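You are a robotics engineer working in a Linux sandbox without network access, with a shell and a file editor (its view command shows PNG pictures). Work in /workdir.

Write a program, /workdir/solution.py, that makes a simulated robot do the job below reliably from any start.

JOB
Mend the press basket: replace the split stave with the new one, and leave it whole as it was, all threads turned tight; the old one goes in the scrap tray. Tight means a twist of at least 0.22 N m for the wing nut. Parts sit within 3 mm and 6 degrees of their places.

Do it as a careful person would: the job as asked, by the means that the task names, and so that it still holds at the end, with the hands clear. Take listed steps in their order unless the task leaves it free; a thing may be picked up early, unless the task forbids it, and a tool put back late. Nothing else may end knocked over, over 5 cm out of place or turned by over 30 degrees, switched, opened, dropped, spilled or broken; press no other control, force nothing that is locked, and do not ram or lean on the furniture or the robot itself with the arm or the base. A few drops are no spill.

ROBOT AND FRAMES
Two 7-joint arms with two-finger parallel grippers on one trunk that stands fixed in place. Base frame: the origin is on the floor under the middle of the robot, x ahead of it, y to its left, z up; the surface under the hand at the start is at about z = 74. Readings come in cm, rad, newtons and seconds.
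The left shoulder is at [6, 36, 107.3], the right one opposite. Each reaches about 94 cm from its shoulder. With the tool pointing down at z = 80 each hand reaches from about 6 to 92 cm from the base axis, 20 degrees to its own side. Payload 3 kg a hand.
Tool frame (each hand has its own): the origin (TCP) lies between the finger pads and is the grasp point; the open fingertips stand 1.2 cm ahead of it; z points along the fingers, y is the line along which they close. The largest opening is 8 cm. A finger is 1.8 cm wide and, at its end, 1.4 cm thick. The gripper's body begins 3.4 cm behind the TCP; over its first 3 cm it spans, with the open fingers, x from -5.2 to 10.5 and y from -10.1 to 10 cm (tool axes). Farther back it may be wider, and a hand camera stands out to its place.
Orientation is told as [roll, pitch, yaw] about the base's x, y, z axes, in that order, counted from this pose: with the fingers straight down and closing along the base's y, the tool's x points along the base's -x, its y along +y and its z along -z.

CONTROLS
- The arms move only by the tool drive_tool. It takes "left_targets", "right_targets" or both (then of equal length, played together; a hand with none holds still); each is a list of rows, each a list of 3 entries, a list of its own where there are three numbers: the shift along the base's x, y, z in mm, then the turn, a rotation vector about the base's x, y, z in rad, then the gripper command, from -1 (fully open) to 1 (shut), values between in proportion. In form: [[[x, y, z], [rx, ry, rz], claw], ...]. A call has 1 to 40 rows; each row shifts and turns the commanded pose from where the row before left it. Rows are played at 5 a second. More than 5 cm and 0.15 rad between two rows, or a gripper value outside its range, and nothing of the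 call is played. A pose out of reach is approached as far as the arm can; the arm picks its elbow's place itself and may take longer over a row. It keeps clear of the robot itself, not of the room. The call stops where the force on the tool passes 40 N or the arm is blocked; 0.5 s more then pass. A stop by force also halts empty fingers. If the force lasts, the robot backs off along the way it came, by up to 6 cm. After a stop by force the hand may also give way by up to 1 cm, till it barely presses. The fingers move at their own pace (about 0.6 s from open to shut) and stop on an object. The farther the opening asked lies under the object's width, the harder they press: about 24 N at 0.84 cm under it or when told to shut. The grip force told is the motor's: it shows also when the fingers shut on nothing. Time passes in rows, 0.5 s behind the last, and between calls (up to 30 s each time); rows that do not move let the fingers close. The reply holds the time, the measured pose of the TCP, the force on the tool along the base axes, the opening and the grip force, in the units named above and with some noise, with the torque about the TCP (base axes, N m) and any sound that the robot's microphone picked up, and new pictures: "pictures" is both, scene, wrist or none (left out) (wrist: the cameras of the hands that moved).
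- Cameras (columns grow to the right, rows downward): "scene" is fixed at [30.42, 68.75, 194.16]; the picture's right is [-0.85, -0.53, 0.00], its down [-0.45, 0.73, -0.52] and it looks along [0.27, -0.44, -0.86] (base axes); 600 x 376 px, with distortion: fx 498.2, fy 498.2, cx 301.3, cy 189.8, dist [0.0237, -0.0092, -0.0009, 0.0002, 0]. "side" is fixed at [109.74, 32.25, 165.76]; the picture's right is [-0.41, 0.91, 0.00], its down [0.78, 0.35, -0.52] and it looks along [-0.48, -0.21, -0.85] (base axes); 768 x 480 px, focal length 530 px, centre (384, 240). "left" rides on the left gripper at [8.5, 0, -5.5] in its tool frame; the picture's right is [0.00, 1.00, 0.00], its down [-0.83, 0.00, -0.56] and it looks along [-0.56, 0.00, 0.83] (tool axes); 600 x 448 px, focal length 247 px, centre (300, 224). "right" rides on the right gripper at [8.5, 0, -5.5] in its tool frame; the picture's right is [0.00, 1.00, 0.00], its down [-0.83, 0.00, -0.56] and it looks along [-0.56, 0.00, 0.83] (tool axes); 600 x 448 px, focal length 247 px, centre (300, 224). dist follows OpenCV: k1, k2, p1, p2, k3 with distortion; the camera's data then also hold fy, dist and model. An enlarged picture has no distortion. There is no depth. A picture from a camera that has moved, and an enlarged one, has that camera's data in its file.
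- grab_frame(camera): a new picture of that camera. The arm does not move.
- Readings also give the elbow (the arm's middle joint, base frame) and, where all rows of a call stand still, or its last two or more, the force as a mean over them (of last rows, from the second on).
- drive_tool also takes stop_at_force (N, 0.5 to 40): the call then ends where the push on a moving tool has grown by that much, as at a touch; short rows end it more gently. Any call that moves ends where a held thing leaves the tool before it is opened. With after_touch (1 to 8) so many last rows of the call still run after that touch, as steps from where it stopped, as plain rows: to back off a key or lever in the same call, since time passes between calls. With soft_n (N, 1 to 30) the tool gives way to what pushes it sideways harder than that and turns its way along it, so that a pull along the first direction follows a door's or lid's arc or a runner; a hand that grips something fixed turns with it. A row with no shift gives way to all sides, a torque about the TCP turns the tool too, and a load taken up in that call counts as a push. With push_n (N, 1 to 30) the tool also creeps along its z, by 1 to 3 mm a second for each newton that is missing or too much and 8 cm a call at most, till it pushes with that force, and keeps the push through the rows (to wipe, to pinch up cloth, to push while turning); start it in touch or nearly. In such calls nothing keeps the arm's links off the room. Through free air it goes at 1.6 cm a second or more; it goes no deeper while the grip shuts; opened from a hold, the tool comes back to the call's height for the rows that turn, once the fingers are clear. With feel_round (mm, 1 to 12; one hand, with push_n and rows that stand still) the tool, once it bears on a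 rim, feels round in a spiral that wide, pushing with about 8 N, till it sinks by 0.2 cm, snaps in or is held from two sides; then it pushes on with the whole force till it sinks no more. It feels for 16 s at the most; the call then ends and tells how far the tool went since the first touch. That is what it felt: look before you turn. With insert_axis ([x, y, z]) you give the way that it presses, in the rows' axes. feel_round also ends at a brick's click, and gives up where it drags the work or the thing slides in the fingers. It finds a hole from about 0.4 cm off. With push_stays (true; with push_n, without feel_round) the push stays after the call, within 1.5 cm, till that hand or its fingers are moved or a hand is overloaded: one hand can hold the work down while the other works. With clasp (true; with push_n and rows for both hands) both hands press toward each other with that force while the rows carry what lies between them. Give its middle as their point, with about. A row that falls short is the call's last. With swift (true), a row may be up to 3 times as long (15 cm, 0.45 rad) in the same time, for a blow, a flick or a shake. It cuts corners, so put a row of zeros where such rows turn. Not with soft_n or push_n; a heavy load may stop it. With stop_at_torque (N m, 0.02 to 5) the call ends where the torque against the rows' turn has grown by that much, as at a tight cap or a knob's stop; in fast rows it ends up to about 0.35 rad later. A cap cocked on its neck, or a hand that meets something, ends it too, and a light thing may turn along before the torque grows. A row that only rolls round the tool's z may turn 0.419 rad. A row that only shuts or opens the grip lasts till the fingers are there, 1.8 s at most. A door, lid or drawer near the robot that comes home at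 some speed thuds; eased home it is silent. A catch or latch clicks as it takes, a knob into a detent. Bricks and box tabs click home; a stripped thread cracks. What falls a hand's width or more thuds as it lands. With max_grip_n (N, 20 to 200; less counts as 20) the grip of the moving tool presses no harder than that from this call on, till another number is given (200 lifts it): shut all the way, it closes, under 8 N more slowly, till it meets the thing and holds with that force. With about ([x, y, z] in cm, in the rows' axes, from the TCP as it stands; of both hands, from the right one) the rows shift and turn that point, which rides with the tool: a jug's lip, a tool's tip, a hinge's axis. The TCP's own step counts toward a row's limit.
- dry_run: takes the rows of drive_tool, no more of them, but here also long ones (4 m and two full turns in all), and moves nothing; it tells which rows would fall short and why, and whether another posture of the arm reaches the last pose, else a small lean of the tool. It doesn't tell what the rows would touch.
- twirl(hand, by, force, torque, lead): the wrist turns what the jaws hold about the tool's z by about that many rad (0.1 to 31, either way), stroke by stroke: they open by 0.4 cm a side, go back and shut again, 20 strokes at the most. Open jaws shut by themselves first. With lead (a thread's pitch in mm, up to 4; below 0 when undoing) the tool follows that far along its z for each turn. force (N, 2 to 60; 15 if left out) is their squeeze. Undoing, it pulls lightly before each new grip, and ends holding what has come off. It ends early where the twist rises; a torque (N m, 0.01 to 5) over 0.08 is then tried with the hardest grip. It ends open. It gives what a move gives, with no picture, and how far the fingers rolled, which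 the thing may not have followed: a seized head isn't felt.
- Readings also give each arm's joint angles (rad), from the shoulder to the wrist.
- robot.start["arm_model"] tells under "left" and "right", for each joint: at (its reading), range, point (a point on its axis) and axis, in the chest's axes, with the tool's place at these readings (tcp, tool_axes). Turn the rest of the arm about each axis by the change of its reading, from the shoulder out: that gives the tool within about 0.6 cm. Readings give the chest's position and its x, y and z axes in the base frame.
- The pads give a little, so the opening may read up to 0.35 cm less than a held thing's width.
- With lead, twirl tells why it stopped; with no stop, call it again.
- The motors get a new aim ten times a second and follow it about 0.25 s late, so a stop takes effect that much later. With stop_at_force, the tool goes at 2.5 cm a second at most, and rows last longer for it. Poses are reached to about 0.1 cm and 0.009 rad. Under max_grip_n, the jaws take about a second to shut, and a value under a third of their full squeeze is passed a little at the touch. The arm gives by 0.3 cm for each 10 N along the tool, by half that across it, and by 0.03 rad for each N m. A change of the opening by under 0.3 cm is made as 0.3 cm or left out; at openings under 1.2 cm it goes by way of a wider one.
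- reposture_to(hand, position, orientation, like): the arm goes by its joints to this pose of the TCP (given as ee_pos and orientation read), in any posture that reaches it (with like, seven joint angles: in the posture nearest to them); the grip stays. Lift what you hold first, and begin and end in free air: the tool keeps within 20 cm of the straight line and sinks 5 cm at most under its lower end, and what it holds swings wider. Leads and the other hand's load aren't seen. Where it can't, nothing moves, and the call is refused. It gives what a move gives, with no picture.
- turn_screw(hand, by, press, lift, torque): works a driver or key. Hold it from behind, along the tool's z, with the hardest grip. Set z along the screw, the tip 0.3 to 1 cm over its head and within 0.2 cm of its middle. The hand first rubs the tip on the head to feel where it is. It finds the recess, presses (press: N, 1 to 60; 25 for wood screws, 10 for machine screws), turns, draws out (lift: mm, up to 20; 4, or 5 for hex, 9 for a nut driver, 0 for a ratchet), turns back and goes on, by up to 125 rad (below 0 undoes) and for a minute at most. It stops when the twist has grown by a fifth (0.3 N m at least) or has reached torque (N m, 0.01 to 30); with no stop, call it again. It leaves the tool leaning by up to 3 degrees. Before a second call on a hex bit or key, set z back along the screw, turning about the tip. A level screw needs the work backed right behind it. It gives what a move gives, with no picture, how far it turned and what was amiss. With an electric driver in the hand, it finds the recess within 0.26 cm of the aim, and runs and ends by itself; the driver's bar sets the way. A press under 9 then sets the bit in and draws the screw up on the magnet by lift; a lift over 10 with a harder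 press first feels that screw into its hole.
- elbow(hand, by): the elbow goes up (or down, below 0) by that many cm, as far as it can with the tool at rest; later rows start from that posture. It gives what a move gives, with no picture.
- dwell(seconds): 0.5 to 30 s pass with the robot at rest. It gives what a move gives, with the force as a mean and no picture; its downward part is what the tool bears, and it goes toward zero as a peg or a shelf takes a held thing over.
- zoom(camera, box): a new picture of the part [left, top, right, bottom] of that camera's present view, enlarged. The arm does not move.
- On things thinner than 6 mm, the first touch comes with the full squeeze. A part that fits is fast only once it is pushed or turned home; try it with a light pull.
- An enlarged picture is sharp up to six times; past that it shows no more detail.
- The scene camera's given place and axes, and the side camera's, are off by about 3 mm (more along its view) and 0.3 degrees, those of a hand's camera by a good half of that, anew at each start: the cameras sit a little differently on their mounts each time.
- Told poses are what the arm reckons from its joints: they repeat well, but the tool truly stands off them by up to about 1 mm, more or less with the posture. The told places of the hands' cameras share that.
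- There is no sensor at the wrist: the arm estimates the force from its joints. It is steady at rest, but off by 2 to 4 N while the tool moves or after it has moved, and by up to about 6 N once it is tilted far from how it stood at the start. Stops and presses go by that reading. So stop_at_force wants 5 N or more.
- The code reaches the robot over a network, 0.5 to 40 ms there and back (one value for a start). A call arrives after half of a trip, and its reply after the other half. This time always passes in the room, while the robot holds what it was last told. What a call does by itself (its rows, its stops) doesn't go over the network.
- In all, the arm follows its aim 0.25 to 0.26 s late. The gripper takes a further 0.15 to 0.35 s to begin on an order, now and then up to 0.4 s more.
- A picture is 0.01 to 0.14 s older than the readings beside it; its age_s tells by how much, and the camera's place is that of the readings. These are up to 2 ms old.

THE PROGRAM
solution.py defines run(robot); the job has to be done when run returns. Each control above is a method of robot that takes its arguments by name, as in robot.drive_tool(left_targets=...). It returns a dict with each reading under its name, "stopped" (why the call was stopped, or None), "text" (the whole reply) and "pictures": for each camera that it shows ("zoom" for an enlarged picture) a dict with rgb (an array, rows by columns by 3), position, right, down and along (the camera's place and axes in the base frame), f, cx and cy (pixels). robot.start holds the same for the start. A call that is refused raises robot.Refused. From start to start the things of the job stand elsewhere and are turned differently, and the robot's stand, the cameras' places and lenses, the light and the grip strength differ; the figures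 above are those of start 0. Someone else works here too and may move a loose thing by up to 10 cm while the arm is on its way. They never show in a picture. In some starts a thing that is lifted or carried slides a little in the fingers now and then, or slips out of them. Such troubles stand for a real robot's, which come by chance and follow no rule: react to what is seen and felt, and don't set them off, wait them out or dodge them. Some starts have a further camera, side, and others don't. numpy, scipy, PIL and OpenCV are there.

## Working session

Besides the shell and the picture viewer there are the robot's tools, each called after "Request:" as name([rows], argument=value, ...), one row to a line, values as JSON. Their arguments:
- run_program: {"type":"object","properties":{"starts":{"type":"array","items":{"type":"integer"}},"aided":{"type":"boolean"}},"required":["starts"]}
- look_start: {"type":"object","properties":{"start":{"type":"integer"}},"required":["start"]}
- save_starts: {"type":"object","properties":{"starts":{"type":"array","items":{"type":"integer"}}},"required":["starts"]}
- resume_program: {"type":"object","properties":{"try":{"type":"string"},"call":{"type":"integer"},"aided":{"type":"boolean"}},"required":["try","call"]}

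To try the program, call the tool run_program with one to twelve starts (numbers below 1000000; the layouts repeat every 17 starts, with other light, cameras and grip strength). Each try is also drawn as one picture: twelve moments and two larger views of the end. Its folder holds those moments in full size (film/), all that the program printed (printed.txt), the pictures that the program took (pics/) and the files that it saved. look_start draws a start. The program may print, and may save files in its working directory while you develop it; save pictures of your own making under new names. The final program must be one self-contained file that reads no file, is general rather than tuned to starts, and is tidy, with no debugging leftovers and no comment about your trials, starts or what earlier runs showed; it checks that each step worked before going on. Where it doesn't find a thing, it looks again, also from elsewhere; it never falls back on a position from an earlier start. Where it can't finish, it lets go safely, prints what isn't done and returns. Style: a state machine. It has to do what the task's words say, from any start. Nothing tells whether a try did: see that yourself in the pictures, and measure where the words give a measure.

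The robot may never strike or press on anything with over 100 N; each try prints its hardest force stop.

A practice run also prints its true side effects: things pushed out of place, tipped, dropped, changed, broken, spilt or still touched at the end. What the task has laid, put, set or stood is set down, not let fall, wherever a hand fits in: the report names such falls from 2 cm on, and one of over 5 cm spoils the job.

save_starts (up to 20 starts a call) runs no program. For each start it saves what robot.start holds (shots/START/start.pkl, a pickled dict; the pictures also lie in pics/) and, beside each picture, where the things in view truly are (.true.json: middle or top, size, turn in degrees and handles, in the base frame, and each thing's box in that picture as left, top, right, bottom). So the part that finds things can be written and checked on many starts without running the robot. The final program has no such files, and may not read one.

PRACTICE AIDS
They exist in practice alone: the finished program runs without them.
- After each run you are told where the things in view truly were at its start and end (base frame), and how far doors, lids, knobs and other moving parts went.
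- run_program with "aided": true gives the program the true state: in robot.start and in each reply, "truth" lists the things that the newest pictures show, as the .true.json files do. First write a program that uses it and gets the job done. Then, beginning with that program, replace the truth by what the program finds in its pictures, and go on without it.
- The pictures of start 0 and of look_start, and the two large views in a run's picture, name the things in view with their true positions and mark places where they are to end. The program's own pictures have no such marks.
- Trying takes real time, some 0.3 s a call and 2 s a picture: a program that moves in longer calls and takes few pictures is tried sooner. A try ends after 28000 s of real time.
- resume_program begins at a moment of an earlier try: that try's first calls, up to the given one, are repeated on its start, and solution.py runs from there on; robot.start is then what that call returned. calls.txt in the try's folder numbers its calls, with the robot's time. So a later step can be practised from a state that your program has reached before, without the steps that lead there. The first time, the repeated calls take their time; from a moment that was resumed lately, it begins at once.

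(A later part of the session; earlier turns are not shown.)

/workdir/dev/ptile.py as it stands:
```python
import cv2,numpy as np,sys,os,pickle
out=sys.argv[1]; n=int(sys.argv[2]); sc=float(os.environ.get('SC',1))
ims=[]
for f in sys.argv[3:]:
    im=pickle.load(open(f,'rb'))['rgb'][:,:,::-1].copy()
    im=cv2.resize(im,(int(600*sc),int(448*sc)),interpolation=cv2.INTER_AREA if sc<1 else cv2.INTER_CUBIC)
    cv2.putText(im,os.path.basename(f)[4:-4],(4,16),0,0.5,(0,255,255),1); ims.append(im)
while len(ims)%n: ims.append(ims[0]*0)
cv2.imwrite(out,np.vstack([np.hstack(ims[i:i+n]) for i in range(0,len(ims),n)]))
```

Request:
run_program(starts=[0,1,2,3,4,5,6,7,8], aided=true)

```text
start 0: the program ran to its end; ended at 56 s after 50 calls; force stops 0; side effects: none; picture: runs/008_start0/film.png
truly, at the start (base frame, cm): juice pan middle [69.5, 13.3, 80.4], turned -108.0 degrees; new stave middle [62.3, 36.3, 79.8], turned -88.0 degrees; stave middle [63.9, 11.5, 80.0], turned -72.0 degrees; stave middle [66.0, 8.6, 80.0], turned -36.0 degrees; stave middle [69.4, 7.5, 80.0], turned 0.0 degrees; stave middle [72.9, 8.6, 80.0], turned 36.0 degrees; stave middle [75.0, 11.5, 80.0], turned 72.0 degrees; stave middle [75.0, 15.0, 80.0], turned 108.0 degrees; stave middle [72.9, 18.0, 80.0], turned 144.0 degrees; stave middle [69.5, 19.1, 80.0], turned 180.0 degrees; stave middle [66.1, 18.0, 80.0], turned -144.0 degrees; top hoop middle [69.5, 13.3, 84.6], turned -108.0 degrees; wing nut middle [72.1, 21.4, 86.6], turned -108.0 degrees; wing nut middle [66.8, 5.1, 86.6], turned -108.0 degrees; split stave middle [64.0, 15.1, 80.0], turned -108.0 degrees; basket scrap top [68.7, -14.2, 74.4], turned -53.0 degrees
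truly, at the end (base frame, cm): juice pan middle [69.5, 13.3, 80.4], turned -108.0 degrees; new stave middle [62.3, 36.3, 79.8], turned -88.0 degrees; stave middle [63.9, 11.5, 80.0], turned -72.0 degrees; stave middle [66.0, 8.6, 80.0], turned -36.0 degrees; stave middle [69.4, 7.5, 80.0], turned 0.0 degrees; stave middle [72.9, 8.6, 80.0], turned 36.0 degrees; stave middle [75.0, 11.5, 80.0], turned 72.0 degrees; stave middle [75.0, 15.1, 80.0], turned 108.0 degrees; stave middle [72.9, 18.0, 80.0], turned 144.0 degrees; stave middle [69.5, 19.1, 80.0], turned 180.0 degrees; stave middle [66.1, 18.0, 80.0], turned -144.0 degrees; top hoop middle [69.5, 13.3, 84.6], turned -108.0 degrees; wing nut middle [72.1, 21.4, 86.6], turned -121.0 degrees; wing nut middle [66.8, 5.1, 86.6], turned -108.0 degrees; split stave middle [64.0, 15.1, 80.0], turned -108.0 degrees; basket scrap top [68.7, -14.2, 74.4], turned -53.0 degrees

start 1: the program ran to its end; ended at 58 s after 51 calls; force stops 0; side effects: none; picture: runs/008_start1/film.png
truly, at the start (base frame, cm): juice pan middle [43.8, 2.7, 80.4], turned -64.0 degrees; new stave middle [53.0, 23.0, 79.8], turned -101.0 degrees; stave middle [41.0, -2.4, 80.0], turned -28.0 degrees; stave middle [44.6, -3.1, 80.0], turned 8.0 degrees; stave middle [47.8, -1.5, 80.0], turned 44.0 degrees; stave middle [49.5, 1.6, 80.0], turned 80.0 degrees; stave middle [49.0, 5.2, 80.0], turned 116.0 degrees; stave middle [46.5, 7.8, 80.0], turned 152.0 degrees; stave middle [43.0, 8.4, 80.0], turned -172.0 degrees; stave middle [39.8, 6.9, 80.0], turned -136.0 degrees; stave middle [38.1, 3.7, 80.0], turned -100.0 degrees; top hoop middle [43.8, 2.7, 84.6], turned -64.0 degrees; wing nut middle [40.1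, 10.5, 86.6], turned -64.0 degrees; wing nut middle [47.5, -5.1, 86.6], turned -64.0 degrees; split stave middle [38.6, 0.2, 80.0], turned -64.0 degrees; basket scrap top [64.7, -25.3, 74.4], turned -91.0 degrees
truly, at the end (base frame, cm): juice pan middle [43.8, 2.7, 80.4], turned -64.0 degrees; new stave middle [53.0, 23.0, 79.8], turned -101.0 degrees; stave middle [41.0, -2.4, 80.0], turned -28.0 degrees; stave middle [44.6, -3.1, 80.0], turned 8.0 degrees; stave middle [47.8, -1.5, 80.0], turned 44.0 degrees; stave middle [49.5, 1.6, 80.0], turned 80.0 degrees; stave middle [49.0, 5.2, 80.0], turned 116.0 degrees; stave middle [46.6, 7.8, 80.0], turned 152.0 degrees; stave middle [43.0, 8.4, 80.0], turned -172.0 degrees; stave middle [39.8, 6.9, 80.0], turned -136.0 degrees; stave middle [38.1, 3.7, 80.0], turned -100.0 degrees; top hoop middle [43.8, 2.7, 84.6], turned -64.0 degrees; wing nut middle [40.1, 10.5, 86.6], turned -76.0 degrees; wing nut middle [47.5, -5.1, 86.6], turned -64.0 degrees; split stave middle [38.6, 0.2, 80.0], turned -64.0 degrees; basket scrap top [64.7, -25.3, 74.4], turned -91.0 degrees

start 2: the program ran to its end; ended at 41 s after 29 calls; force stops 0; side effects: none; picture: runs/008_start2/film.png
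truly, at the start (base frame, cm): juice pan middle [65.0, 11.4, 80.4], turned -48.0 degrees; new stave middle [48.9, 36.1, 79.8], turned -99.0 degrees; stave middle [63.8, 5.8, 80.0], turned -12.0 degrees; stave middle [67.4, 6.2, 80.0], turned 24.0 degrees; stave middle [70.1, 8.6, 80.0], turned 60.0 degrees; stave middle [70.8, 12.1, 80.0], turned 96.0 degrees; stave middle [69.3, 15.3, 80.0], turned 132.0 degrees; stave middle [66.2, 17.1, 80.0], turned 168.0 degrees; stave middle [62.6, 16.7, 80.0], turned -156.0 degrees; stave middle [60.0, 14.3, 80.0], turned -120.0 degrees; stave middle [59.3, 10.8, 80.0], turned -84.0 degrees; top hoop middle [65.0, 11.4, 84.6], turned -48.0 degrees; wing nut middle [59.2, 17.8, 86.6], turned -48.0 degrees; wing nut middle [70.8, 5.1, 86.6], turned -48.0 degrees; split stave middle [60.7, 7.5, 80.0], turned -48.0 degrees; basket scrap top [64.2, -16.3, 74.4], turned -86.0 degrees
truly, at the end (base frame, cm): juice pan middle [65.0, 11.4, 80.4], turned -48.0 degrees; new stave middle [48.9, 36.1, 79.8], turned -99.0 degrees; stave middle [63.8, 5.8, 80.0], turned -12.0 degrees; stave middle [67.4, 6.2, 80.0], turned 24.0 degrees; stave middle [70.1, 8.6, 80.0], turned 60.0 degrees; stave middle [70.8, 12.1, 80.0], turned 96.0 degrees; stave middle [69.3, 15.3, 80.0], turned 132.0 degrees; stave middle [66.2, 17.1, 80.0], turned 168.0 degrees; stave middle [62.6, 16.7, 80.0], turned -156.0 degrees; stave middle [60.0, 14.3, 80.0], turned -120.0 degrees; stave middle [59.2, 10.8, 80.0], turned -84.0 degrees; top hoop middle [65.0, 11.4, 84.6], turned -48.0 degrees; wing nut middle [59.2, 17.8, 86.6], turned -60.0 degrees; wing nut middle [70.8, 5.1, 86.6], turned -48.0 degrees; split stave middle [60.7, 7.5, 80.0], turned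 -48.0 degrees; basket scrap top [64.2, -16.3, 74.4], turned -86.0 degrees

start 3: the program ran to its end; ended at 37 s after 30 calls; force stops 0; side effects: none; picture: runs/008_start3/film.png
truly, at the start (base frame, cm): juice pan middle [67.6, 12.5, 80.4], turned -94.0 degrees; new stave middle [66.6, 33.2, 79.8], turned -87.0 degrees; stave middle [62.7, 9.5, 80.0], turned -58.0 degrees; stave middle [65.4, 7.1, 80.0], turned -22.0 degrees; stave middle [69.0, 6.9, 80.0], turned 14.0 degrees; stave middle [72.0, 8.8, 80.0], turned 50.0 degrees; stave middle [73.4, 12.1, 80.0], turned 86.0 degrees; stave middle [72.5, 15.6, 80.0], turned 122.0 degrees; stave middle [69.8, 17.9, 80.0], turned 158.0 degrees; stave middle [66.2, 18.1, 80.0], turned -166.0 degrees; stave middle [63.2, 16.3, 80.0], turned -130.0 degrees; top hoop middle [67.6, 12.5, 84.6], turned -94.0 degrees; wing nut middle [68.3, 21.1, 86.6], turned -94.0 degrees; wing nut middle [67.0, 3.9, 86.6], turned -94.0 degrees; split stave middle [61.8, 13.0, 80.0], turned -94.0 degrees; basket scrap top [76.3, -13.1, 74.4], turned -100.0 degrees
truly, at the end (base frame, cm): juice pan middle [67.6, 12.5, 80.4], turned -94.0 degrees; new stave middle [66.6, 33.2, 79.8], turned -87.0 degrees; stave middle [62.7, 9.5, 80.0], turned -58.0 degrees; stave middle [65.4, 7.1, 80.0], turned -22.0 degrees; stave middle [69.0, 6.9, 80.0], turned 14.0 degrees; stave middle [72.0, 8.8, 80.0], turned 50.0 degrees; stave middle [73.4, 12.1, 80.0], turned 86.0 degrees; stave middle [72.5, 15.6, 80.0], turned 122.0 degrees; stave middle [69.8, 17.9, 80.0], turned 158.0 degrees; stave middle [66.2, 18.1, 80.0], turned -166.0 degrees; stave middle [63.2, 16.3, 80.0], turned -130.0 degrees; top hoop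 middle [67.6, 12.5, 84.6], turned -94.0 degrees; wing nut middle [68.3, 21.1, 86.6], turned -114.0 degrees; wing nut middle [67.0, 3.9, 86.6], turned -94.0 degrees; split stave middle [61.8, 13.0, 80.0], turned -94.0 degrees; basket scrap top [76.3, -13.1, 74.4], turned -100.0 degrees

start 4: the program ran to its end; ended at 45 s after 26 calls; force stops 0; side effects: none; picture: runs/008_start4/film.png
truly, at the start (base frame, cm): juice pan middle [78.7, 18.0, 80.4], turned -76.0 degrees; new stave middle [82.4, 39.5, 79.8], turned -87.0 degrees; stave middle [74.9, 13.6, 80.0], turned -40.0 degrees; stave middle [78.2, 12.2, 80.0], turned -4.0 degrees; stave middle [81.7, 13.0, 80.0], turned 32.0 degrees; stave middle [84.1, 15.8, 80.0], turned 68.0 degrees; stave middle [84.3, 19.4, 80.0], turned 104.0 degrees; stave middle [82.4, 22.4, 80.0], turned 140.0 degrees; stave middle [79.1, 23.8, 80.0], turned 176.0 degrees; stave middle [75.6, 22.9, 80.0], turned -148.0 degrees; stave middle [73.3, 20.2, 80.0], turned -112.0 degrees; top hoop middle [78.7, 18.0, 84.6], turned -76.0 degrees; wing nut middle [76.7, 26.3, 86.6], turned -76.0 degrees; wing nut middle [80.7, 9.6, 86.6], turned -76.0 degrees; split stave middle [73.1, 16.6, 80.0], turned -76.0 degrees; basket scrap top [78.8, -11.0, 74.4], turned -57.0 degrees
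truly, at the end (base frame, cm): juice pan middle [78.7, 18.0, 80.4], turned -76.0 degrees; new stave middle [82.4, 39.5, 79.8], turned -87.0 degrees; stave middle [74.9, 13.6, 80.0], turned -40.0 degrees; stave middle [78.2, 12.2, 80.0], turned -4.0 degrees; stave middle [81.7, 13.0, 80.0], turned 32.0 degrees; stave middle [84.1, 15.8, 80.0], turned 68.0 degrees; stave middle [84.3, 19.3, 80.0], turned 104.0 degrees; stave middle [82.4, 22.4, 80.0], turned 140.0 degrees; stave middle [79.1, 23.8, 80.0], turned 176.0 degrees; stave middle [75.6, 22.9, 80.0], turned -148.0 degrees; stave middle [73.3, 20.2, 80.0], turned -112.0 degrees; top hoop middle [78.7, 18.0, 84.6], turned -76.0 degrees; wing nut middle [76.7, 26.3, 86.6], turned -91.0 degrees; wing nut middle [80.7, 9.6, 86.6], turned -76.0 degrees; split stave middle [73.1, 16.6, 80.0], turned -76.0 degrees; basket scrap top [78.8, -11.0, 74.4], turned -57.0 degrees

start 5: the program ran to its end; ended at 38 s after 30 calls; force stops 0; side effects: none; picture: runs/008_start5/film.png
truly, at the start (base frame, cm): juice pan middle [72.2, 3.3, 80.4], turned -121.0 degrees; new stave middle [52.3, 20.8, 79.8], turned -88.0 degrees; stave middle [66.4, 2.8, 80.0], turned -85.0 degrees; stave middle [67.8, -0.5, 80.0], turned -49.0 degrees; stave middle [70.9, -2.3, 80.0], turned -13.0 degrees; stave middle [74.4, -2.0, 80.0], turned 23.0 degrees; stave middle [77.2, 0.4, 80.0], turned 59.0 degrees; stave middle [78.0, 3.9, 80.0], turned 95.0 degrees; stave middle [76.6, 7.2, 80.0], turned 131.0 degrees; stave middle [73.5, 9.0, 80.0], turned 167.0 degrees; stave middle [69.9, 8.7, 80.0], turned -157.0 degrees; top hoop middle [72.2, 3.3, 84.6], turned -121.0 degrees; wing nut middle [76.6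, 10.7, 86.6], turned -121.0 degrees; wing nut middle [67.8, -4.0, 86.6], turned -121.0 degrees; split stave middle [67.2, 6.3, 80.0], turned -121.0 degrees; basket scrap top [67.5, -25.8, 74.4], turned -105.0 degrees
truly, at the end (base frame, cm): juice pan middle [72.2, 3.3, 80.4], turned -121.0 degrees; new stave middle [52.3, 20.8, 79.8], turned -88.0 degrees; stave middle [66.4, 2.8, 80.0], turned -85.0 degrees; stave middle [67.8, -0.5, 80.0], turned -49.0 degrees; stave middle [70.9, -2.3, 80.0], turned -13.0 degrees; stave middle [74.4, -2.0, 80.0], turned 23.0 degrees; stave middle [77.2, 0.4, 80.0], turned 59.0 degrees; stave middle [78.0, 3.9, 80.0], turned 95.0 degrees; stave middle [76.6, 7.1, 80.0], turned 131.0 degrees; stave middle [73.5, 9.0, 80.0], turned 167.0 degrees; stave middle [69.9, 8.7, 80.0], turned -157.0 degrees; top hoop middle [72.2, 3.3, 84.6], turned -121.0 degrees; wing nut middle [76.6, 10.7, 86.6], turned -121.0 degrees; wing nut middle [67.8, -4.0, 86.6], turned -134.0 degrees; split stave middle [67.2, 6.3, 80.0], turned -121.0 degrees; basket scrap top [67.5, -25.8, 74.4], turned -105.0 degrees

start 6: the program ran to its end; ended at 45 s after 41 calls; force stops 0; side effects: none; picture: runs/008_start6/film.png
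truly, at the start (base frame, cm): juice pan middle [74.3, -4.2, 80.4], turned -119.0 degrees; new stave middle [73.8, 20.8, 79.8], turned -50.0 degrees; stave middle [68.6, -4.9, 80.0], turned -83.0 degrees; stave middle [70.1, -8.1, 80.0], turned -47.0 degrees; stave middle [73.2, -9.9, 80.0], turned -11.0 degrees; stave middle [76.8, -9.4, 80.0], turned 25.0 degrees; stave middle [79.4, -7.0, 80.0], turned 61.0 degrees; stave middle [80.1, -3.5, 80.0], turned 97.0 degrees; stave middle [78.6, -0.2, 80.0], turned 133.0 degrees; stave middle [75.4, 1.5, 80.0], turned 169.0 degrees; stave middle [71.9, 1.1, 80.0], turned -155.0 degrees; top hoop middle [74.3, -4.2, 84.6], turned -119.0 degrees; wing nut middle [78.5, 3.3, 86.6], turned -119.0 degrees; wing nut middle [70.2, -11.7, 86.6], turned -119.0 degrees; split stave middle [69.3, -1.4, 80.0], turned -119.0 degrees; basket scrap top [79.6, -34.4, 74.4], turned -117.0 degrees
truly, at the end (base frame, cm): juice pan middle [74.3, -4.2, 80.4], turned -119.0 degrees; new stave middle [59.7, 44.9, 75.3], turned 18.0 degrees; stave middle [68.6, -4.9, 80.0], turned -83.0 degrees; stave middle [70.1, -8.1, 80.0], turned -47.0 degrees; stave middle [73.2, -9.9, 80.0], turned -11.0 degrees; stave middle [76.8, -9.4, 80.0], turned 25.0 degrees; stave middle [79.4, -7.0, 80.0], turned 61.0 degrees; stave middle [80.1, -3.5, 80.0], turned 97.0 degrees; stave middle [78.6, -0.2, 80.0], turned 133.0 degrees; stave middle [75.4, 1.5, 80.0], turned 169.0 degrees; stave middle [71.9, 1.1, 80.0], turned -155.0 degrees; top hoop middle [74.3, -4.2, 84.6], turned -119.0 degrees; wing nut middle [78.5, 3.3, 86.6], turned -119.0 degrees; wing nut middle [70.2, -11.7, 86.6], turned -119.0 degrees; split stave middle [69.3, -1.4,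 80.0], turned -119.0 degrees; basket scrap top [79.6, -34.4, 74.4], turned -117.0 degrees

start 7: the program ran to its end; ended at 47 s after 41 calls; force stops 0; side effects: none; picture: runs/008_start7/film.png
truly, at the start (base frame, cm): juice pan middle [62.0, 10.1, 80.4], turned -95.0 degrees; new stave middle [45.6, 29.2, 79.8], turned -81.0 degrees; stave middle [57.0, 7.2, 80.0], turned -59.0 degrees; stave middle [59.7, 4.8, 80.0], turned -23.0 degrees; stave middle [63.3, 4.5, 80.0], turned 13.0 degrees; stave middle [66.3, 6.3, 80.0], turned 49.0 degrees; stave middle [67.8, 9.6, 80.0], turned 85.0 degrees; stave middle [67.0, 13.1, 80.0], turned 121.0 degrees; stave middle [64.3, 15.5, 80.0], turned 157.0 degrees; stave middle [60.7, 15.8, 80.0], turned -167.0 degrees; stave middle [57.7, 14.0, 80.0], turned -131.0 degrees; top hoop middle [62.0, 10.1, 84.6], turned -95.0 degrees; wing nut middle [62.8, 18.7, 86.6], turned -95.0 degrees; wing nut middle [61.2, 1.6, 86.6], turned -95.0 degrees; split stave middle [56.2, 10.7, 80.0], turned -95.0 degrees; basket scrap top [60.6, -19.7, 74.4], turned -94.0 degrees
truly, at the end (base frame, cm): juice pan middle [62.0, 10.1, 80.4], turned -95.0 degrees; new stave middle [60.8, -19.4, 75.7], turned 172.0 degrees; stave middle [57.0, 7.2, 80.0], turned -59.0 degrees; stave middle [59.7, 4.8, 80.0], turned -23.0 degrees; stave middle [63.3, 4.5, 80.0], turned 13.0 degrees; stave middle [66.3, 6.3, 80.0], turned 49.0 degrees; stave middle [67.8, 9.6, 80.0], turned 85.0 degrees; stave middle [67.0, 13.1, 80.0], turned 121.0 degrees; stave middle [64.3, 15.5, 80.0], turned 157.0 degrees; stave middle [60.7, 15.8, 80.0], turned -167.0 degrees; stave middle [57.7, 14.0, 80.0], turned -131.0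 degrees; top hoop middle [62.0, 10.1, 84.6], turned -95.0 degrees; wing nut middle [62.8, 18.7, 86.6], turned -95.0 degrees; wing nut middle [61.2, 1.6, 86.6], turned -95.0 degrees; split stave middle [56.2, 10.7, 80.0], turned -95.0 degrees; basket scrap top [60.6, -19.7, 74.4], turned -94.0 degrees

start 8: the program ran to its end; ended at 44 s after 41 calls; force stops 0; side effects: none; picture: runs/008_start8/film.png
truly, at the start (base frame, cm): juice pan middle [70.9, 18.2, 80.4], turned -79.0 degrees; new stave middle [62.7, 37.9, 79.8], turned -61.0 degrees; stave middle [67.0, 13.9, 80.0], turned -43.0 degrees; stave middle [70.2, 12.4, 80.0], turned -7.0 degrees; stave middle [73.8, 13.1, 80.0], turned 29.0 degrees; stave middle [76.2, 15.7, 80.0], turned 65.0 degrees; stave middle [76.6, 19.3, 80.0], turned 101.0 degrees; stave middle [74.9, 22.4, 80.0], turned 137.0 degrees; stave middle [71.6, 23.9, 80.0], turned 173.0 degrees; stave middle [68.1, 23.2, 80.0], turned -151.0 degrees; stave middle [65.7, 20.6, 80.0], turned -115.0 degrees; top hoop middle [70.9, 18.2, 84.6], turned -79.0 degrees; wing nut middle [69.3, 26.6, 86.6], turned -79.0 degrees; wing nut middle [72.6, 9.7, 86.6], turned -79.0 degrees; split stave middle [65.2, 17.1, 80.0], turned -79.0 degrees; basket scrap top [75.9, -16.8, 74.4], turned -100.0 degrees
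truly, at the end (base frame, cm): juice pan middle [70.9, 18.2, 80.4], turned -79.0 degrees; new stave middle [79.0, -3.1, 74.6], turned 96.0 degrees; stave middle [67.0, 13.9, 80.0], turned -43.0 degrees; stave middle [70.2, 12.4, 80.0], turned -7.0 degrees; stave middle [73.8, 13.1, 80.0], turned 29.0 degrees; stave middle [76.2, 15.7, 80.0], turned 65.0 degrees; stave middle [76.6, 19.3, 80.0], turned 101.0 degrees; stave middle [74.9, 22.4, 80.0], turned 137.0 degrees; stave middle [71.6, 23.9, 80.0], turned 173.0 degrees; stave middle [68.1, 23.2, 80.0], turned -151.0 degrees; stave middle [65.7, 20.6, 80.0], turned -115.0 degrees; top hoop middle [70.9, 18.2, 84.6], turned -79.0 degrees; wing nut middle [69.3, 26.6, 86.6], turned -79.0 degrees; wing nut middle [72.6, 9.7, 86.6], turned -79.0 degrees; split stave middle [65.2, 17.1, 80.0], turned -79.0 degrees; basket scrap top [75.9, -16.8, 74.4], turned -100.0 degrees
```

```bash
cd /workdir; ls -d runs/*
```

```text
runs/002_start7
runs/003_start7
runs/004_start7
runs/005_start7
runs/006_start0
runs/006_start1
runs/006_start2
runs/006_start3
runs/007_start7
runs/008_start0
runs/008_start1
runs/008_start2
runs/008_start3
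runs/008_start4
runs/008_start5
runs/008_start6
runs/008_start7
runs/008_start8
```

```bash
cd /workdir; for s in 0 1; do grep -v '^  ' runs/008_start$s/log.txt | sed -n '1p;10,35p' | awk '{print}' | python3 -c "
import sys,re
for l in sys.stdin:
    m=re.match(r'#\d+ . t \S+ \[.*?\] \[.*, (\S+)\] F \[.*, (\S+)\] T (\S+)(.*)',l)
    print((m[1]+':'+m[3]+'('+m[2]+')'+(m[4] if 'crack' in l or 'sound' in l else '')) if m else l.strip(),end='  ')
print()"; done; for s in 2 3 4 5; do echo; sed -n '1p' runs/008_start$s/log.txt; grep -v '^  ' runs/008_start$s/log.txt | sed -n '9,17p' | cut -c1-260 | cut -d' ' -f4,8-; done; echo; tail -22 runs/008_start7/log.txt | grep -v scrap| cut -c1-420; echo; tail -26 runs/008_start8/log.txt | grep -v scrap| cut -c1-330 | head -12
```

```text
variant A [70, 13]  -0.316:0.08(1.5)  -0.276:-0.2(1.8)  -0.239:0.05(1.4)  -0.195:-0.11(2.7)  -0.155:-0.09(1.4)  -0.114:-0.09(0.6)  -0.078:0.02(1.3)  0.227:-0.07(0.4)  -0.072:-0.05(-0.1)  -0.115:0.09(0.0)  -0.152:0.14(0.2)  -0.192:0.13(0.5)  -0.232:0.07(-0.9)  -0.274:0.17(0.0)  -0.309:0.22(0.0)  -0.351:-0.09(-0.3)  -0.393:-0.13(0.0)  -0.428:0.11(0.3)  -0.466:0.07(0.7)  -0.545:0.29(1.5)  -0.627:0.22(0.8)  -0.706:0.28(-0.5)  -0.786:0.25(0.1)  -0.876:-0.09(0.1)  -0.958:-0.09(0.7)  -0.955:-0.03(-0.3)  
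variant B [44, 3]  -2.688:-0.02(0.8)  -2.649:-0.1(-0.3)  -2.611:-0.15(-0.1)  -2.573:-0.09(-0.1)  -2.527:-0.1(-0.1)  -2.489:-0.06(0.2)  -2.452:-0.07(1.0)  -2.145:0.0(0.7)  -2.145:-0.01(14.4)  -2.449:-0.11(15.0)  -2.483:-0.05(14.9)  -2.524:-0.01(14.3)  -2.567:-0.07(14.7)  -2.607:0.02(14.8)  -2.644:0.12(13.7)  -2.684:0.14(10.1)  -2.723:0.11(10.9)  -2.761:0.15(10.6)  -2.796:0.21(11.4)  -2.838:0.23(10.8)  -2.915:0.33(8.5)  -2.997:0.13(6.1)  -3.084:0.05(3.0)  3.123:0.13(4.5)  3.039:-0.1(4.4)  2.95:-0.13(3.9)  

variant C [65, 11]
14.6 [-0.002, 0.0, -2.406] F [1.3, -0.4, -1.6] T 0.24 w 5.41 q7 -1.857   ["left joints allow a turn about the tool's z of: [2.269, -4.712]"]
16.6 [-0.002, 0.0, -2.406] F [1.1, 0.3, -1.8] T 0.13 w 4.16 q7 -1.857   ["left joints allow a turn about the tool's z of: [2.269, -4.712]"]
18.2 [-0.001, 0.002, -1.206] F [-5.2, 3.2, 0.4] T 0.13 w 4.12 q7 -0.749   ["left joints allow a turn about the tool's z of: [3.491, -3.665]"]
25.8 [0.0, 0.004, -2.602] F [-0.6, 0.9, 0.3] T 0.16 w 4.16 q7 -2.035 {'stop_at_torque': 0.3} stopped in row 29 (left hand): the torque grew by the amount asked; the commanded pose is now the measured one ["left joints allow a turn
26.9 [0.0, 0.004, -2.599] F [0.4, 0.2, -0.7] T 0.15 w 4.16 q7 -2.032   ["left joints allow a turn about the tool's z of: [2.094, -5.061]"]
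28.1 [0.0, 0.004, -2.627] F [1.5, -0.1, -0.9] T 0.38 w 4.12 q7 -2.058   ["left joints allow a turn about the tool's z of: [1.92, -5.061]"]
29.2 [0.0, 0.004, -2.669] F [-0.1, 2.4, 1.2] T 0.61 w 4.12 q7 -2.096   ["left joints allow a turn about the tool's z of: [1.92, -5.061]"]
30.3 [0.0, 0.003, -2.711] F [-0.4, 2.6, -1.2] T 0.7 w 4.12 q7 -2.135   ["left joints allow a turn about the tool's z of: [1.92, -4.538]"]
32.0 [0.0, 0.005, -2.716] F [0.8, 1.7, -0.9] T 0.1 w 5.64 q7 -2.292   ["left joints allow a turn about the tool's z of: [1.396, -4.363]"]

variant D [68, 12]
17.9 [0.0, 0.005, -0.068] F [-0.9, -0.8, -1.8] T 0.07 w 5.41 q7 0.202   ["left joints allow a turn about the tool's z of: [4.363, -2.443]"]
19.9 [0.0, 0.003, -0.07] F [2.4, -6.0, -1.6] T 0.1 w 4.12 q7 0.202   ["left joints allow a turn about the tool's z of: [4.363, -2.443]"]
21.4 [0.0, 0.003, 1.131] F [-0.5, -0.3, 1.1] T 0.13 w 4.12 q7 1.299   ["left joints allow a turn about the tool's z of: [5.585, -1.222]"]
22.7 [0.0, 0.003, 1.131] F [-6.5, 1.5, 9.6] T 0.11 w 4.12 q7 1.297   ["left joints allow a turn about the tool's z of: [5.585, -1.222]"]
24.4 [-0.002, 0.002, -0.372] F [-1.2, -0.7, 0.6] T -0.32 w 4.12 q7 -0.073 {'stop_at_torque': 0.3} stopped in row 6 (left hand): the torque grew by the amount asked; the commanded pose is now the measured one ["left joints allow a t
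25.5 [0.0, 0.002, -0.368] F [-0.2, -1.1, 0.6] T 0.18 w 4.12 q7 -0.07   ["left joints allow a turn about the tool's z of: [4.014, -2.793]"]
27.4 [-0.002, 0.002, -0.401] F [0.0, -0.9, -1.3] T 0.14 w 4.12 q7 -0.101   ["left joints allow a turn about the tool's z of: [4.014, -2.793]"]
28.5 [-0.002, 0.002, -0.436] F [-1.1, -2.3, 0.3] T 0.26 w 4.12 q7 -0.133   ["left joints allow a turn about the tool's z of: [4.014, -2.793]"]
29.6 [-0.004, 0.002, -0.475] F [-0.9, -0.6, 1.2] T 0.61 w 4.12 q7 -0.168   ["left joints allow a turn about the tool's z of: [3.84, -2.793]"]

variant E [79, 18]
18.9 [0.002, 0.004, 0.246] F [0.0, 2.5, -0.1] T 0.02 w 5.39 q7 0.403   ["left joints allow a turn about the tool's z of: [4.363, -2.094]"]
20.6 [0.003, 0.005, 0.25] F [-3.5, 3.4, 0.6] T 0.17 w 4.15 q7 0.403   ["left joints allow a turn about the tool's z of: [4.363, -2.094]"]
22.2 [0.003, 0.002, 1.447] F [-7.9, 4.6, 1.2] T -0.03 w 4.15 q7 1.496   ["left joints allow a turn about the tool's z of: [5.585, -0.873]"]
23.5 [0.003, 0.002, 1.447] F [-10.6, 5.0, 8.1] T -0.05 w 4.15 q7 1.496   ["left joints allow a turn about the tool's z of: [5.585, -0.873]"]
38.1 [0.002, 0.003, -0.005] F [-0.6, 1.6, -0.4] T 0.19 w 6.35 q7 0.168 {'hand': 'left', 'by': 2.0, 'force': 40, 'torque': 0.35, 'lead': 1.25} the twist at the wrist rose to the torque asked for ['fingers rolled: 1.396', 'strokes: 
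39.7 [0.002, 0.002, -0.005] F [1.2, 0.0, -0.8] T -0.07 w 5.54 q7 0.159   ["left joints allow a turn about the tool's z of: [4.014, -2.094]"]
41.4 [0.0, -0.002, 0.044] F [-1.9, 1.3, -0.4] T 0.12 w 5.54 q7 0.009   ["left joints allow a turn about the tool's z of: [3.84, -2.269]"]
45.1 [0.0, 0.0, -1.52] F [0.2, 0.3, -1.0] T 0.21 w 3.36 q7 -1.463   ["left joints allow a turn about the tool's z of: [2.269, -3.84]"]

variant F [72, 3]
17.8 [0.0, 0.002, -0.543] F [0.7, -0.8, -1.7] T -0.03 w 5.41 q7 0.117   ["left joints allow a turn about the tool's z of: [4.014, -2.269]"]
19.9 [-0.002, 0.002, -0.544] F [-2.2, -2.3, -1.6] T -0.07 w 4.13 q7 0.117   ["left joints allow a turn about the tool's z of: [4.014, -2.269]"]
21.4 [-0.002, 0.003, 0.665] F [-2.6, -3.4, -1.5] T 0.01 w 4.13 q7 1.227   ["left joints allow a turn about the tool's z of: [5.236, -1.047]"]
22.7 [-0.002, 0.003, 0.665] F [-5.1, -2.0, 5.1] T 0.0 w 4.13 q7 1.227   ["left joints allow a turn about the tool's z of: [5.236, -1.047]"]
26.7 [-0.003, -0.004, -0.742] F [-0.7, -0.7, -0.1] T 0.03 w 4.11 q7 -0.054 {'stop_at_torque': 0.3} stopped in row 15 (left hand): the torque grew by the amount asked; the commanded pose is now the measured one ["left joints allow 
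27.9 [-0.003, -0.004, -0.74] F [-0.5, -0.5, 0.0] T -0.15 w 4.11 q7 -0.052   ["left joints allow a turn about the tool's z of: [3.84, -2.443]"]
29.0 [-0.004, -0.003, -0.768] F [-0.1, 0.1, -0.1] T 0.25 w 4.11 q7 -0.079   ["left joints allow a turn about the tool's z of: [3.84, -2.443]"]
30.1 [-0.002, -0.005, -0.81] F [0.0, -0.8, 0.2] T 0.34 w 4.11 q7 -0.115   ["left joints allow a turn about the tool's z of: [3.84, -2.443]"]
31.2 [-0.001, -0.005, -0.85] F [-0.4, -0.5, 0.9] T 0.28 w 4.11 q7 -0.154   ["left joints allow a turn about the tool's z of: [3.665, -2.618]"]

#25 l t 32.8 [60.83, -18.5, 100.1] [-0.002, 0.703, 1.492] F [-0.8, -0.1, -0.2] T 0.07 w 1.19 q7 1.843   ["left joints allow a turn about the tool's z of: [6.283, -0.349]"]
#26 l t 34.6 [60.62, -18.79, 83.12] [-0.002, 0.7, 1.506] F [-0.9, -1.2, -1.0] T -0.01 w 1.19 q7 1.702   ["left joints allow a turn about the tool's z of: [6.109, -0.524]"]
     new stave [([60.5, -21.0, 80.4], 86.0, 40)]
#28 l t 36.8 [60.6, -18.82, 81.66] [-0.002, 0.702, 1.506] F [-0.8, -1.3, 0.5] T -0.04 w 1.19 q7 1.684 {'stop_at_force': 5} stopped in row 9 (left hand): the force on the tool changed by as much as was asked; the commanded pose now li ["left joints allow a turn about the tool's z of: [6.109, -0.524]"]
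#29 l t 38.3 [60.75, -17.97, 81.24] [0.0, 0.711, 1.506] F [-1.2, -2.5, 5.7] T -0.12 w 1.19 q7 1.653   ["left joints allow a turn about the tool's z of: [6.109, -0.698]"]
     new stave [([60.6, -20.4, 78.8], 86.0, 45)]
#31 l t 39.9 [60.84, -17.15, 80.56] [0.0, 0.613, 1.501] F [-2.5, 0.6, 7.7] T 0.04 w 1.19 q7 1.744   ["left joints allow a turn about the tool's z of: [6.109, -0.524]"]
     new stave [([60.7, -19.9, 78.4], 86.0, 52)]
#33 l t 41.4 [60.96, -16.49, 79.47] [-0.005, 0.507, 1.501] F [-0.4, 1.1, 6.5] T -0.09 w 1.19 q7 1.843   ["left joints allow a turn about the tool's z of: [6.283, -0.524]"]
     new stave [([60.8, -19.6, 77.9], 86.0, 61)]
#35 l t 43.0 [61.04, -16.11, 78.35] [-0.003, 0.41, 1.505] F [-1.9, 1.5, 7.8] T 0.05 w 1.19 q7 1.897   ["left joints allow a turn about the tool's z of: [6.283, -0.349]"]
     new stave [([60.8, -19.4, 77.4], 86.0, 69)]
#37 l t 44.5 [60.97, -15.91, 77.02] [0.0, 0.311, 1.506] F [-1.9, -0.1, 5.4] T 0.12 w 1.19 q7 1.937   ["left joints allow a turn about the tool's z of: [6.283, -0.349]"]
     new stave [([60.8, -19.4, 76.7], 86.0, 79)]
#39 l t 47.4 [60.8, -15.81, 91.59] [0.002, 0.29, 1.506] F [-1.6, -0.8, -0.3] T 0.0 w 3.0 q7 2.023   ["left joints allow a turn about the tool's z of: [6.283, -0.175]"]
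     new stave [([60.8, -19.4, 75.7], 172.0, 90)]
drive_tool was refused: row 1 steps farther than a row can; nothing moved

#22 l t 27.8 [62.67, 37.95, 99.84] [0.0, 0.0, -1.063] F [-1.0, -1.9, -0.7] T -0.22 w 1.19 q7 -1.058   ["left joints allow a turn about the tool's z of: [2.618, -3.142]"]
     new stave [([62.7, 37.9, 96.4], -61.0, 0)]
spare -2.397374333225386 -3.7852835619461445 2.818550944477453
left hand would fall short: row 14, 15, 16, 18 (row 14: the arm is stretched; short by 2.0 cm and 0.087 rad; no clear posture reaches the last pose from here; it does with the tool turned by [-0.07, -0.401, 0.332] rad about the base axes) {'stopped': None, 'left hand would fall short': 'row 14, 15, 16, 18 (row 14: the arm is str
#25 l t 31.4 [71.84, 0.3, 99.87] [0.0, 0.489, 0.655] F [-0.8, -1.6, -0.5] T 0.03 w 1.19 q7 1.122   ['left hand out of reach, approached as far as the arm can: row 14 (row 14: the arm is stretched; short by 2.0 cm and 0.087 rad)', "left joints allow a turn about the tool's z of: [4.887, -0.873]"]
#26 l t 32.4 [72.65, -2.95, 96.36] [-0.005, 0.532, 0.815] F [-1.2, -0.1, 0.5] T -0.18 w 1.19 q7 1.276   ['left hand out of reach, approached as far as the arm can: row 2 (row 2: the arm is stretched; short by 3.0 cm and 0.087 rad)', "left joints allow a turn about the tool's z of: [5.061, -0.698]"]
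     new stave [([71.5, -4.2, 93.2], 47.0, 31)]
#28 l t 35.0 [72.59, -2.95, 93.82] [-0.003, 0.532, 0.817] F [-1.1, -1.5, 0.4] T -0.19 w 1.19 q7 1.237 {'stop_at_force': 5}  ["left joints allow a turn about the tool's z of: [5.061, -0.873]"]
#29 l t 36.4 [72.74, -2.02, 94.14] [-0.005, 0.532, 0.815] F [-0.4, -1.9, -0.4] T -0.06 w 1.19 q7 1.222   ["left joints allow a turn about the tool's z of: [5.061, -0.873]"]
     new stave [([71.6, -3.2, 91.1], 47.0, 31)]
#31 l t 38.0 [72.87, -1.31, 93.23] [0.057, 0.452, 0.847] F [-0.3, -1.3, 0.7] T -0.01 w 1.19 q7 1.262   ["left joints allow a turn about the tool's z of: [5.061, -0.873]"]
     new stave [([71.8, -2.2, 90.1], 49.0, 26)]
```

```bash
cd /workdir; for s in 0 1; do grep -B1 'wing nut' runs/008_start$s/log.txt | grep -v '^--' | cut -c1-110; done; SC=0.6 python3 dev/ptile.py dev/t.png 4 runs/008_start0/*tight* runs/008_start{2,3,4,5}/*tight* runs/008_start7/*{newabove,newheld,layabove,laid}*
```

```text
#13 l t 17.8 [72.06, 21.34, 90.97] [0.004, -0.002, -0.31] F [1.3, -1.4, 0.1] T -0.02 w 5.4 q7 -0.037   ["left 
     wing nut [([72.1, 21.4, 86.6], -108.0, 0), ([66.8, 5.1, 86.6], -108.0, 0)]
#29 l t 34.0 [72.12, 21.49, 87.19] [0.004, 0.002, -0.232] F [2.8, 3.0, -0.9] T 0.07 w 4.14 q7 0.037   ["left j
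     wing nut [([72.1, 21.5, 86.6], -105.0, 0), ([66.8, 5.1, 86.6], -108.0, 0)]
#34 l t 38.5 [72.12, 21.51, 87.19] [0.005, 0.002, -0.393] F [1.6, 4.3, 0.0] T -0.13 w 4.14 q7 -0.108   ["left 
     wing nut [([72.1, 21.5, 86.6], -114.0, 0), ([66.8, 5.1, 86.6], -108.0, 0)]
#39 l t 43.0 [72.09, 21.55, 87.19] [0.003, 0.002, -0.627] F [2.7, 4.2, 0.8] T 0.22 w 4.1 q7 -0.323   ["left jo
     wing nut [([72.1, 21.4, 86.6], -121.0, 0), ([66.8, 5.1, 86.6], -108.0, 0)]
#44 l t 47.5 [72.16, 21.56, 87.24] [0.0, 0.005, -0.958] F [1.0, 4.7, 0.7] T -0.09 w 3.91 q7 -0.627   ["left jo
     wing nut [([72.1, 21.4, 86.6], -121.0, 0), ([66.8, 5.1, 86.6], -108.0, 0)]
#13 l t 15.2 [40.15, 10.48, 91.02] [0.0, 0.001, -2.686] F [0.2, 0.4, 0.1] T -0.12 w 5.39 q7 -2.091   ["left jo
     wing nut [([40.1, 10.5, 86.6], -64.0, 0), ([47.5, -5.1, 86.6], -64.0, 0)]
#30 l t 32.6 [40.08, 10.46, 87.27] [0.002, 0.005, -2.607] F [-4.4, 3.7, 14.8] T 0.02 w 4.13 q7 -1.93   ["left 
     wing nut [([40.1, 10.5, 86.6], -60.0, 0), ([47.5, -5.1, 86.6], -64.0, 0)]
#35 l t 37.0 [40.1, 10.47, 87.19] [0.002, -0.002, -2.761] F [-3.6, 2.7, 10.6] T 0.15 w 4.09 q7 -2.094   ["left
     wing nut [([40.1, 10.5, 86.6], -67.0, 0), ([47.5, -5.1, 86.6], -64.0, 0)]
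#40 l t 41.5 [40.17, 10.47, 87.05] [-0.002, 0.005, -2.997] F [-2.4, 2.2, 6.1] T 0.13 w 4.09 q7 -2.311   ["left
     wing nut [([40.1, 10.5, 86.6], -76.0, 0), ([47.5, -5.1, 86.6], -64.0, 0)]
#45 l t 46.5 [40.2, 10.43, 87.02] [0.002, 0.003, 2.95] F [-0.5, 2.3, 3.9] T -0.13 w 3.88 q7 -2.653   ["left jo
     wing nut [([40.1, 10.5, 86.6], -76.0, 0), ([47.5, -5.1, 86.6], -64.0, 0)]
```

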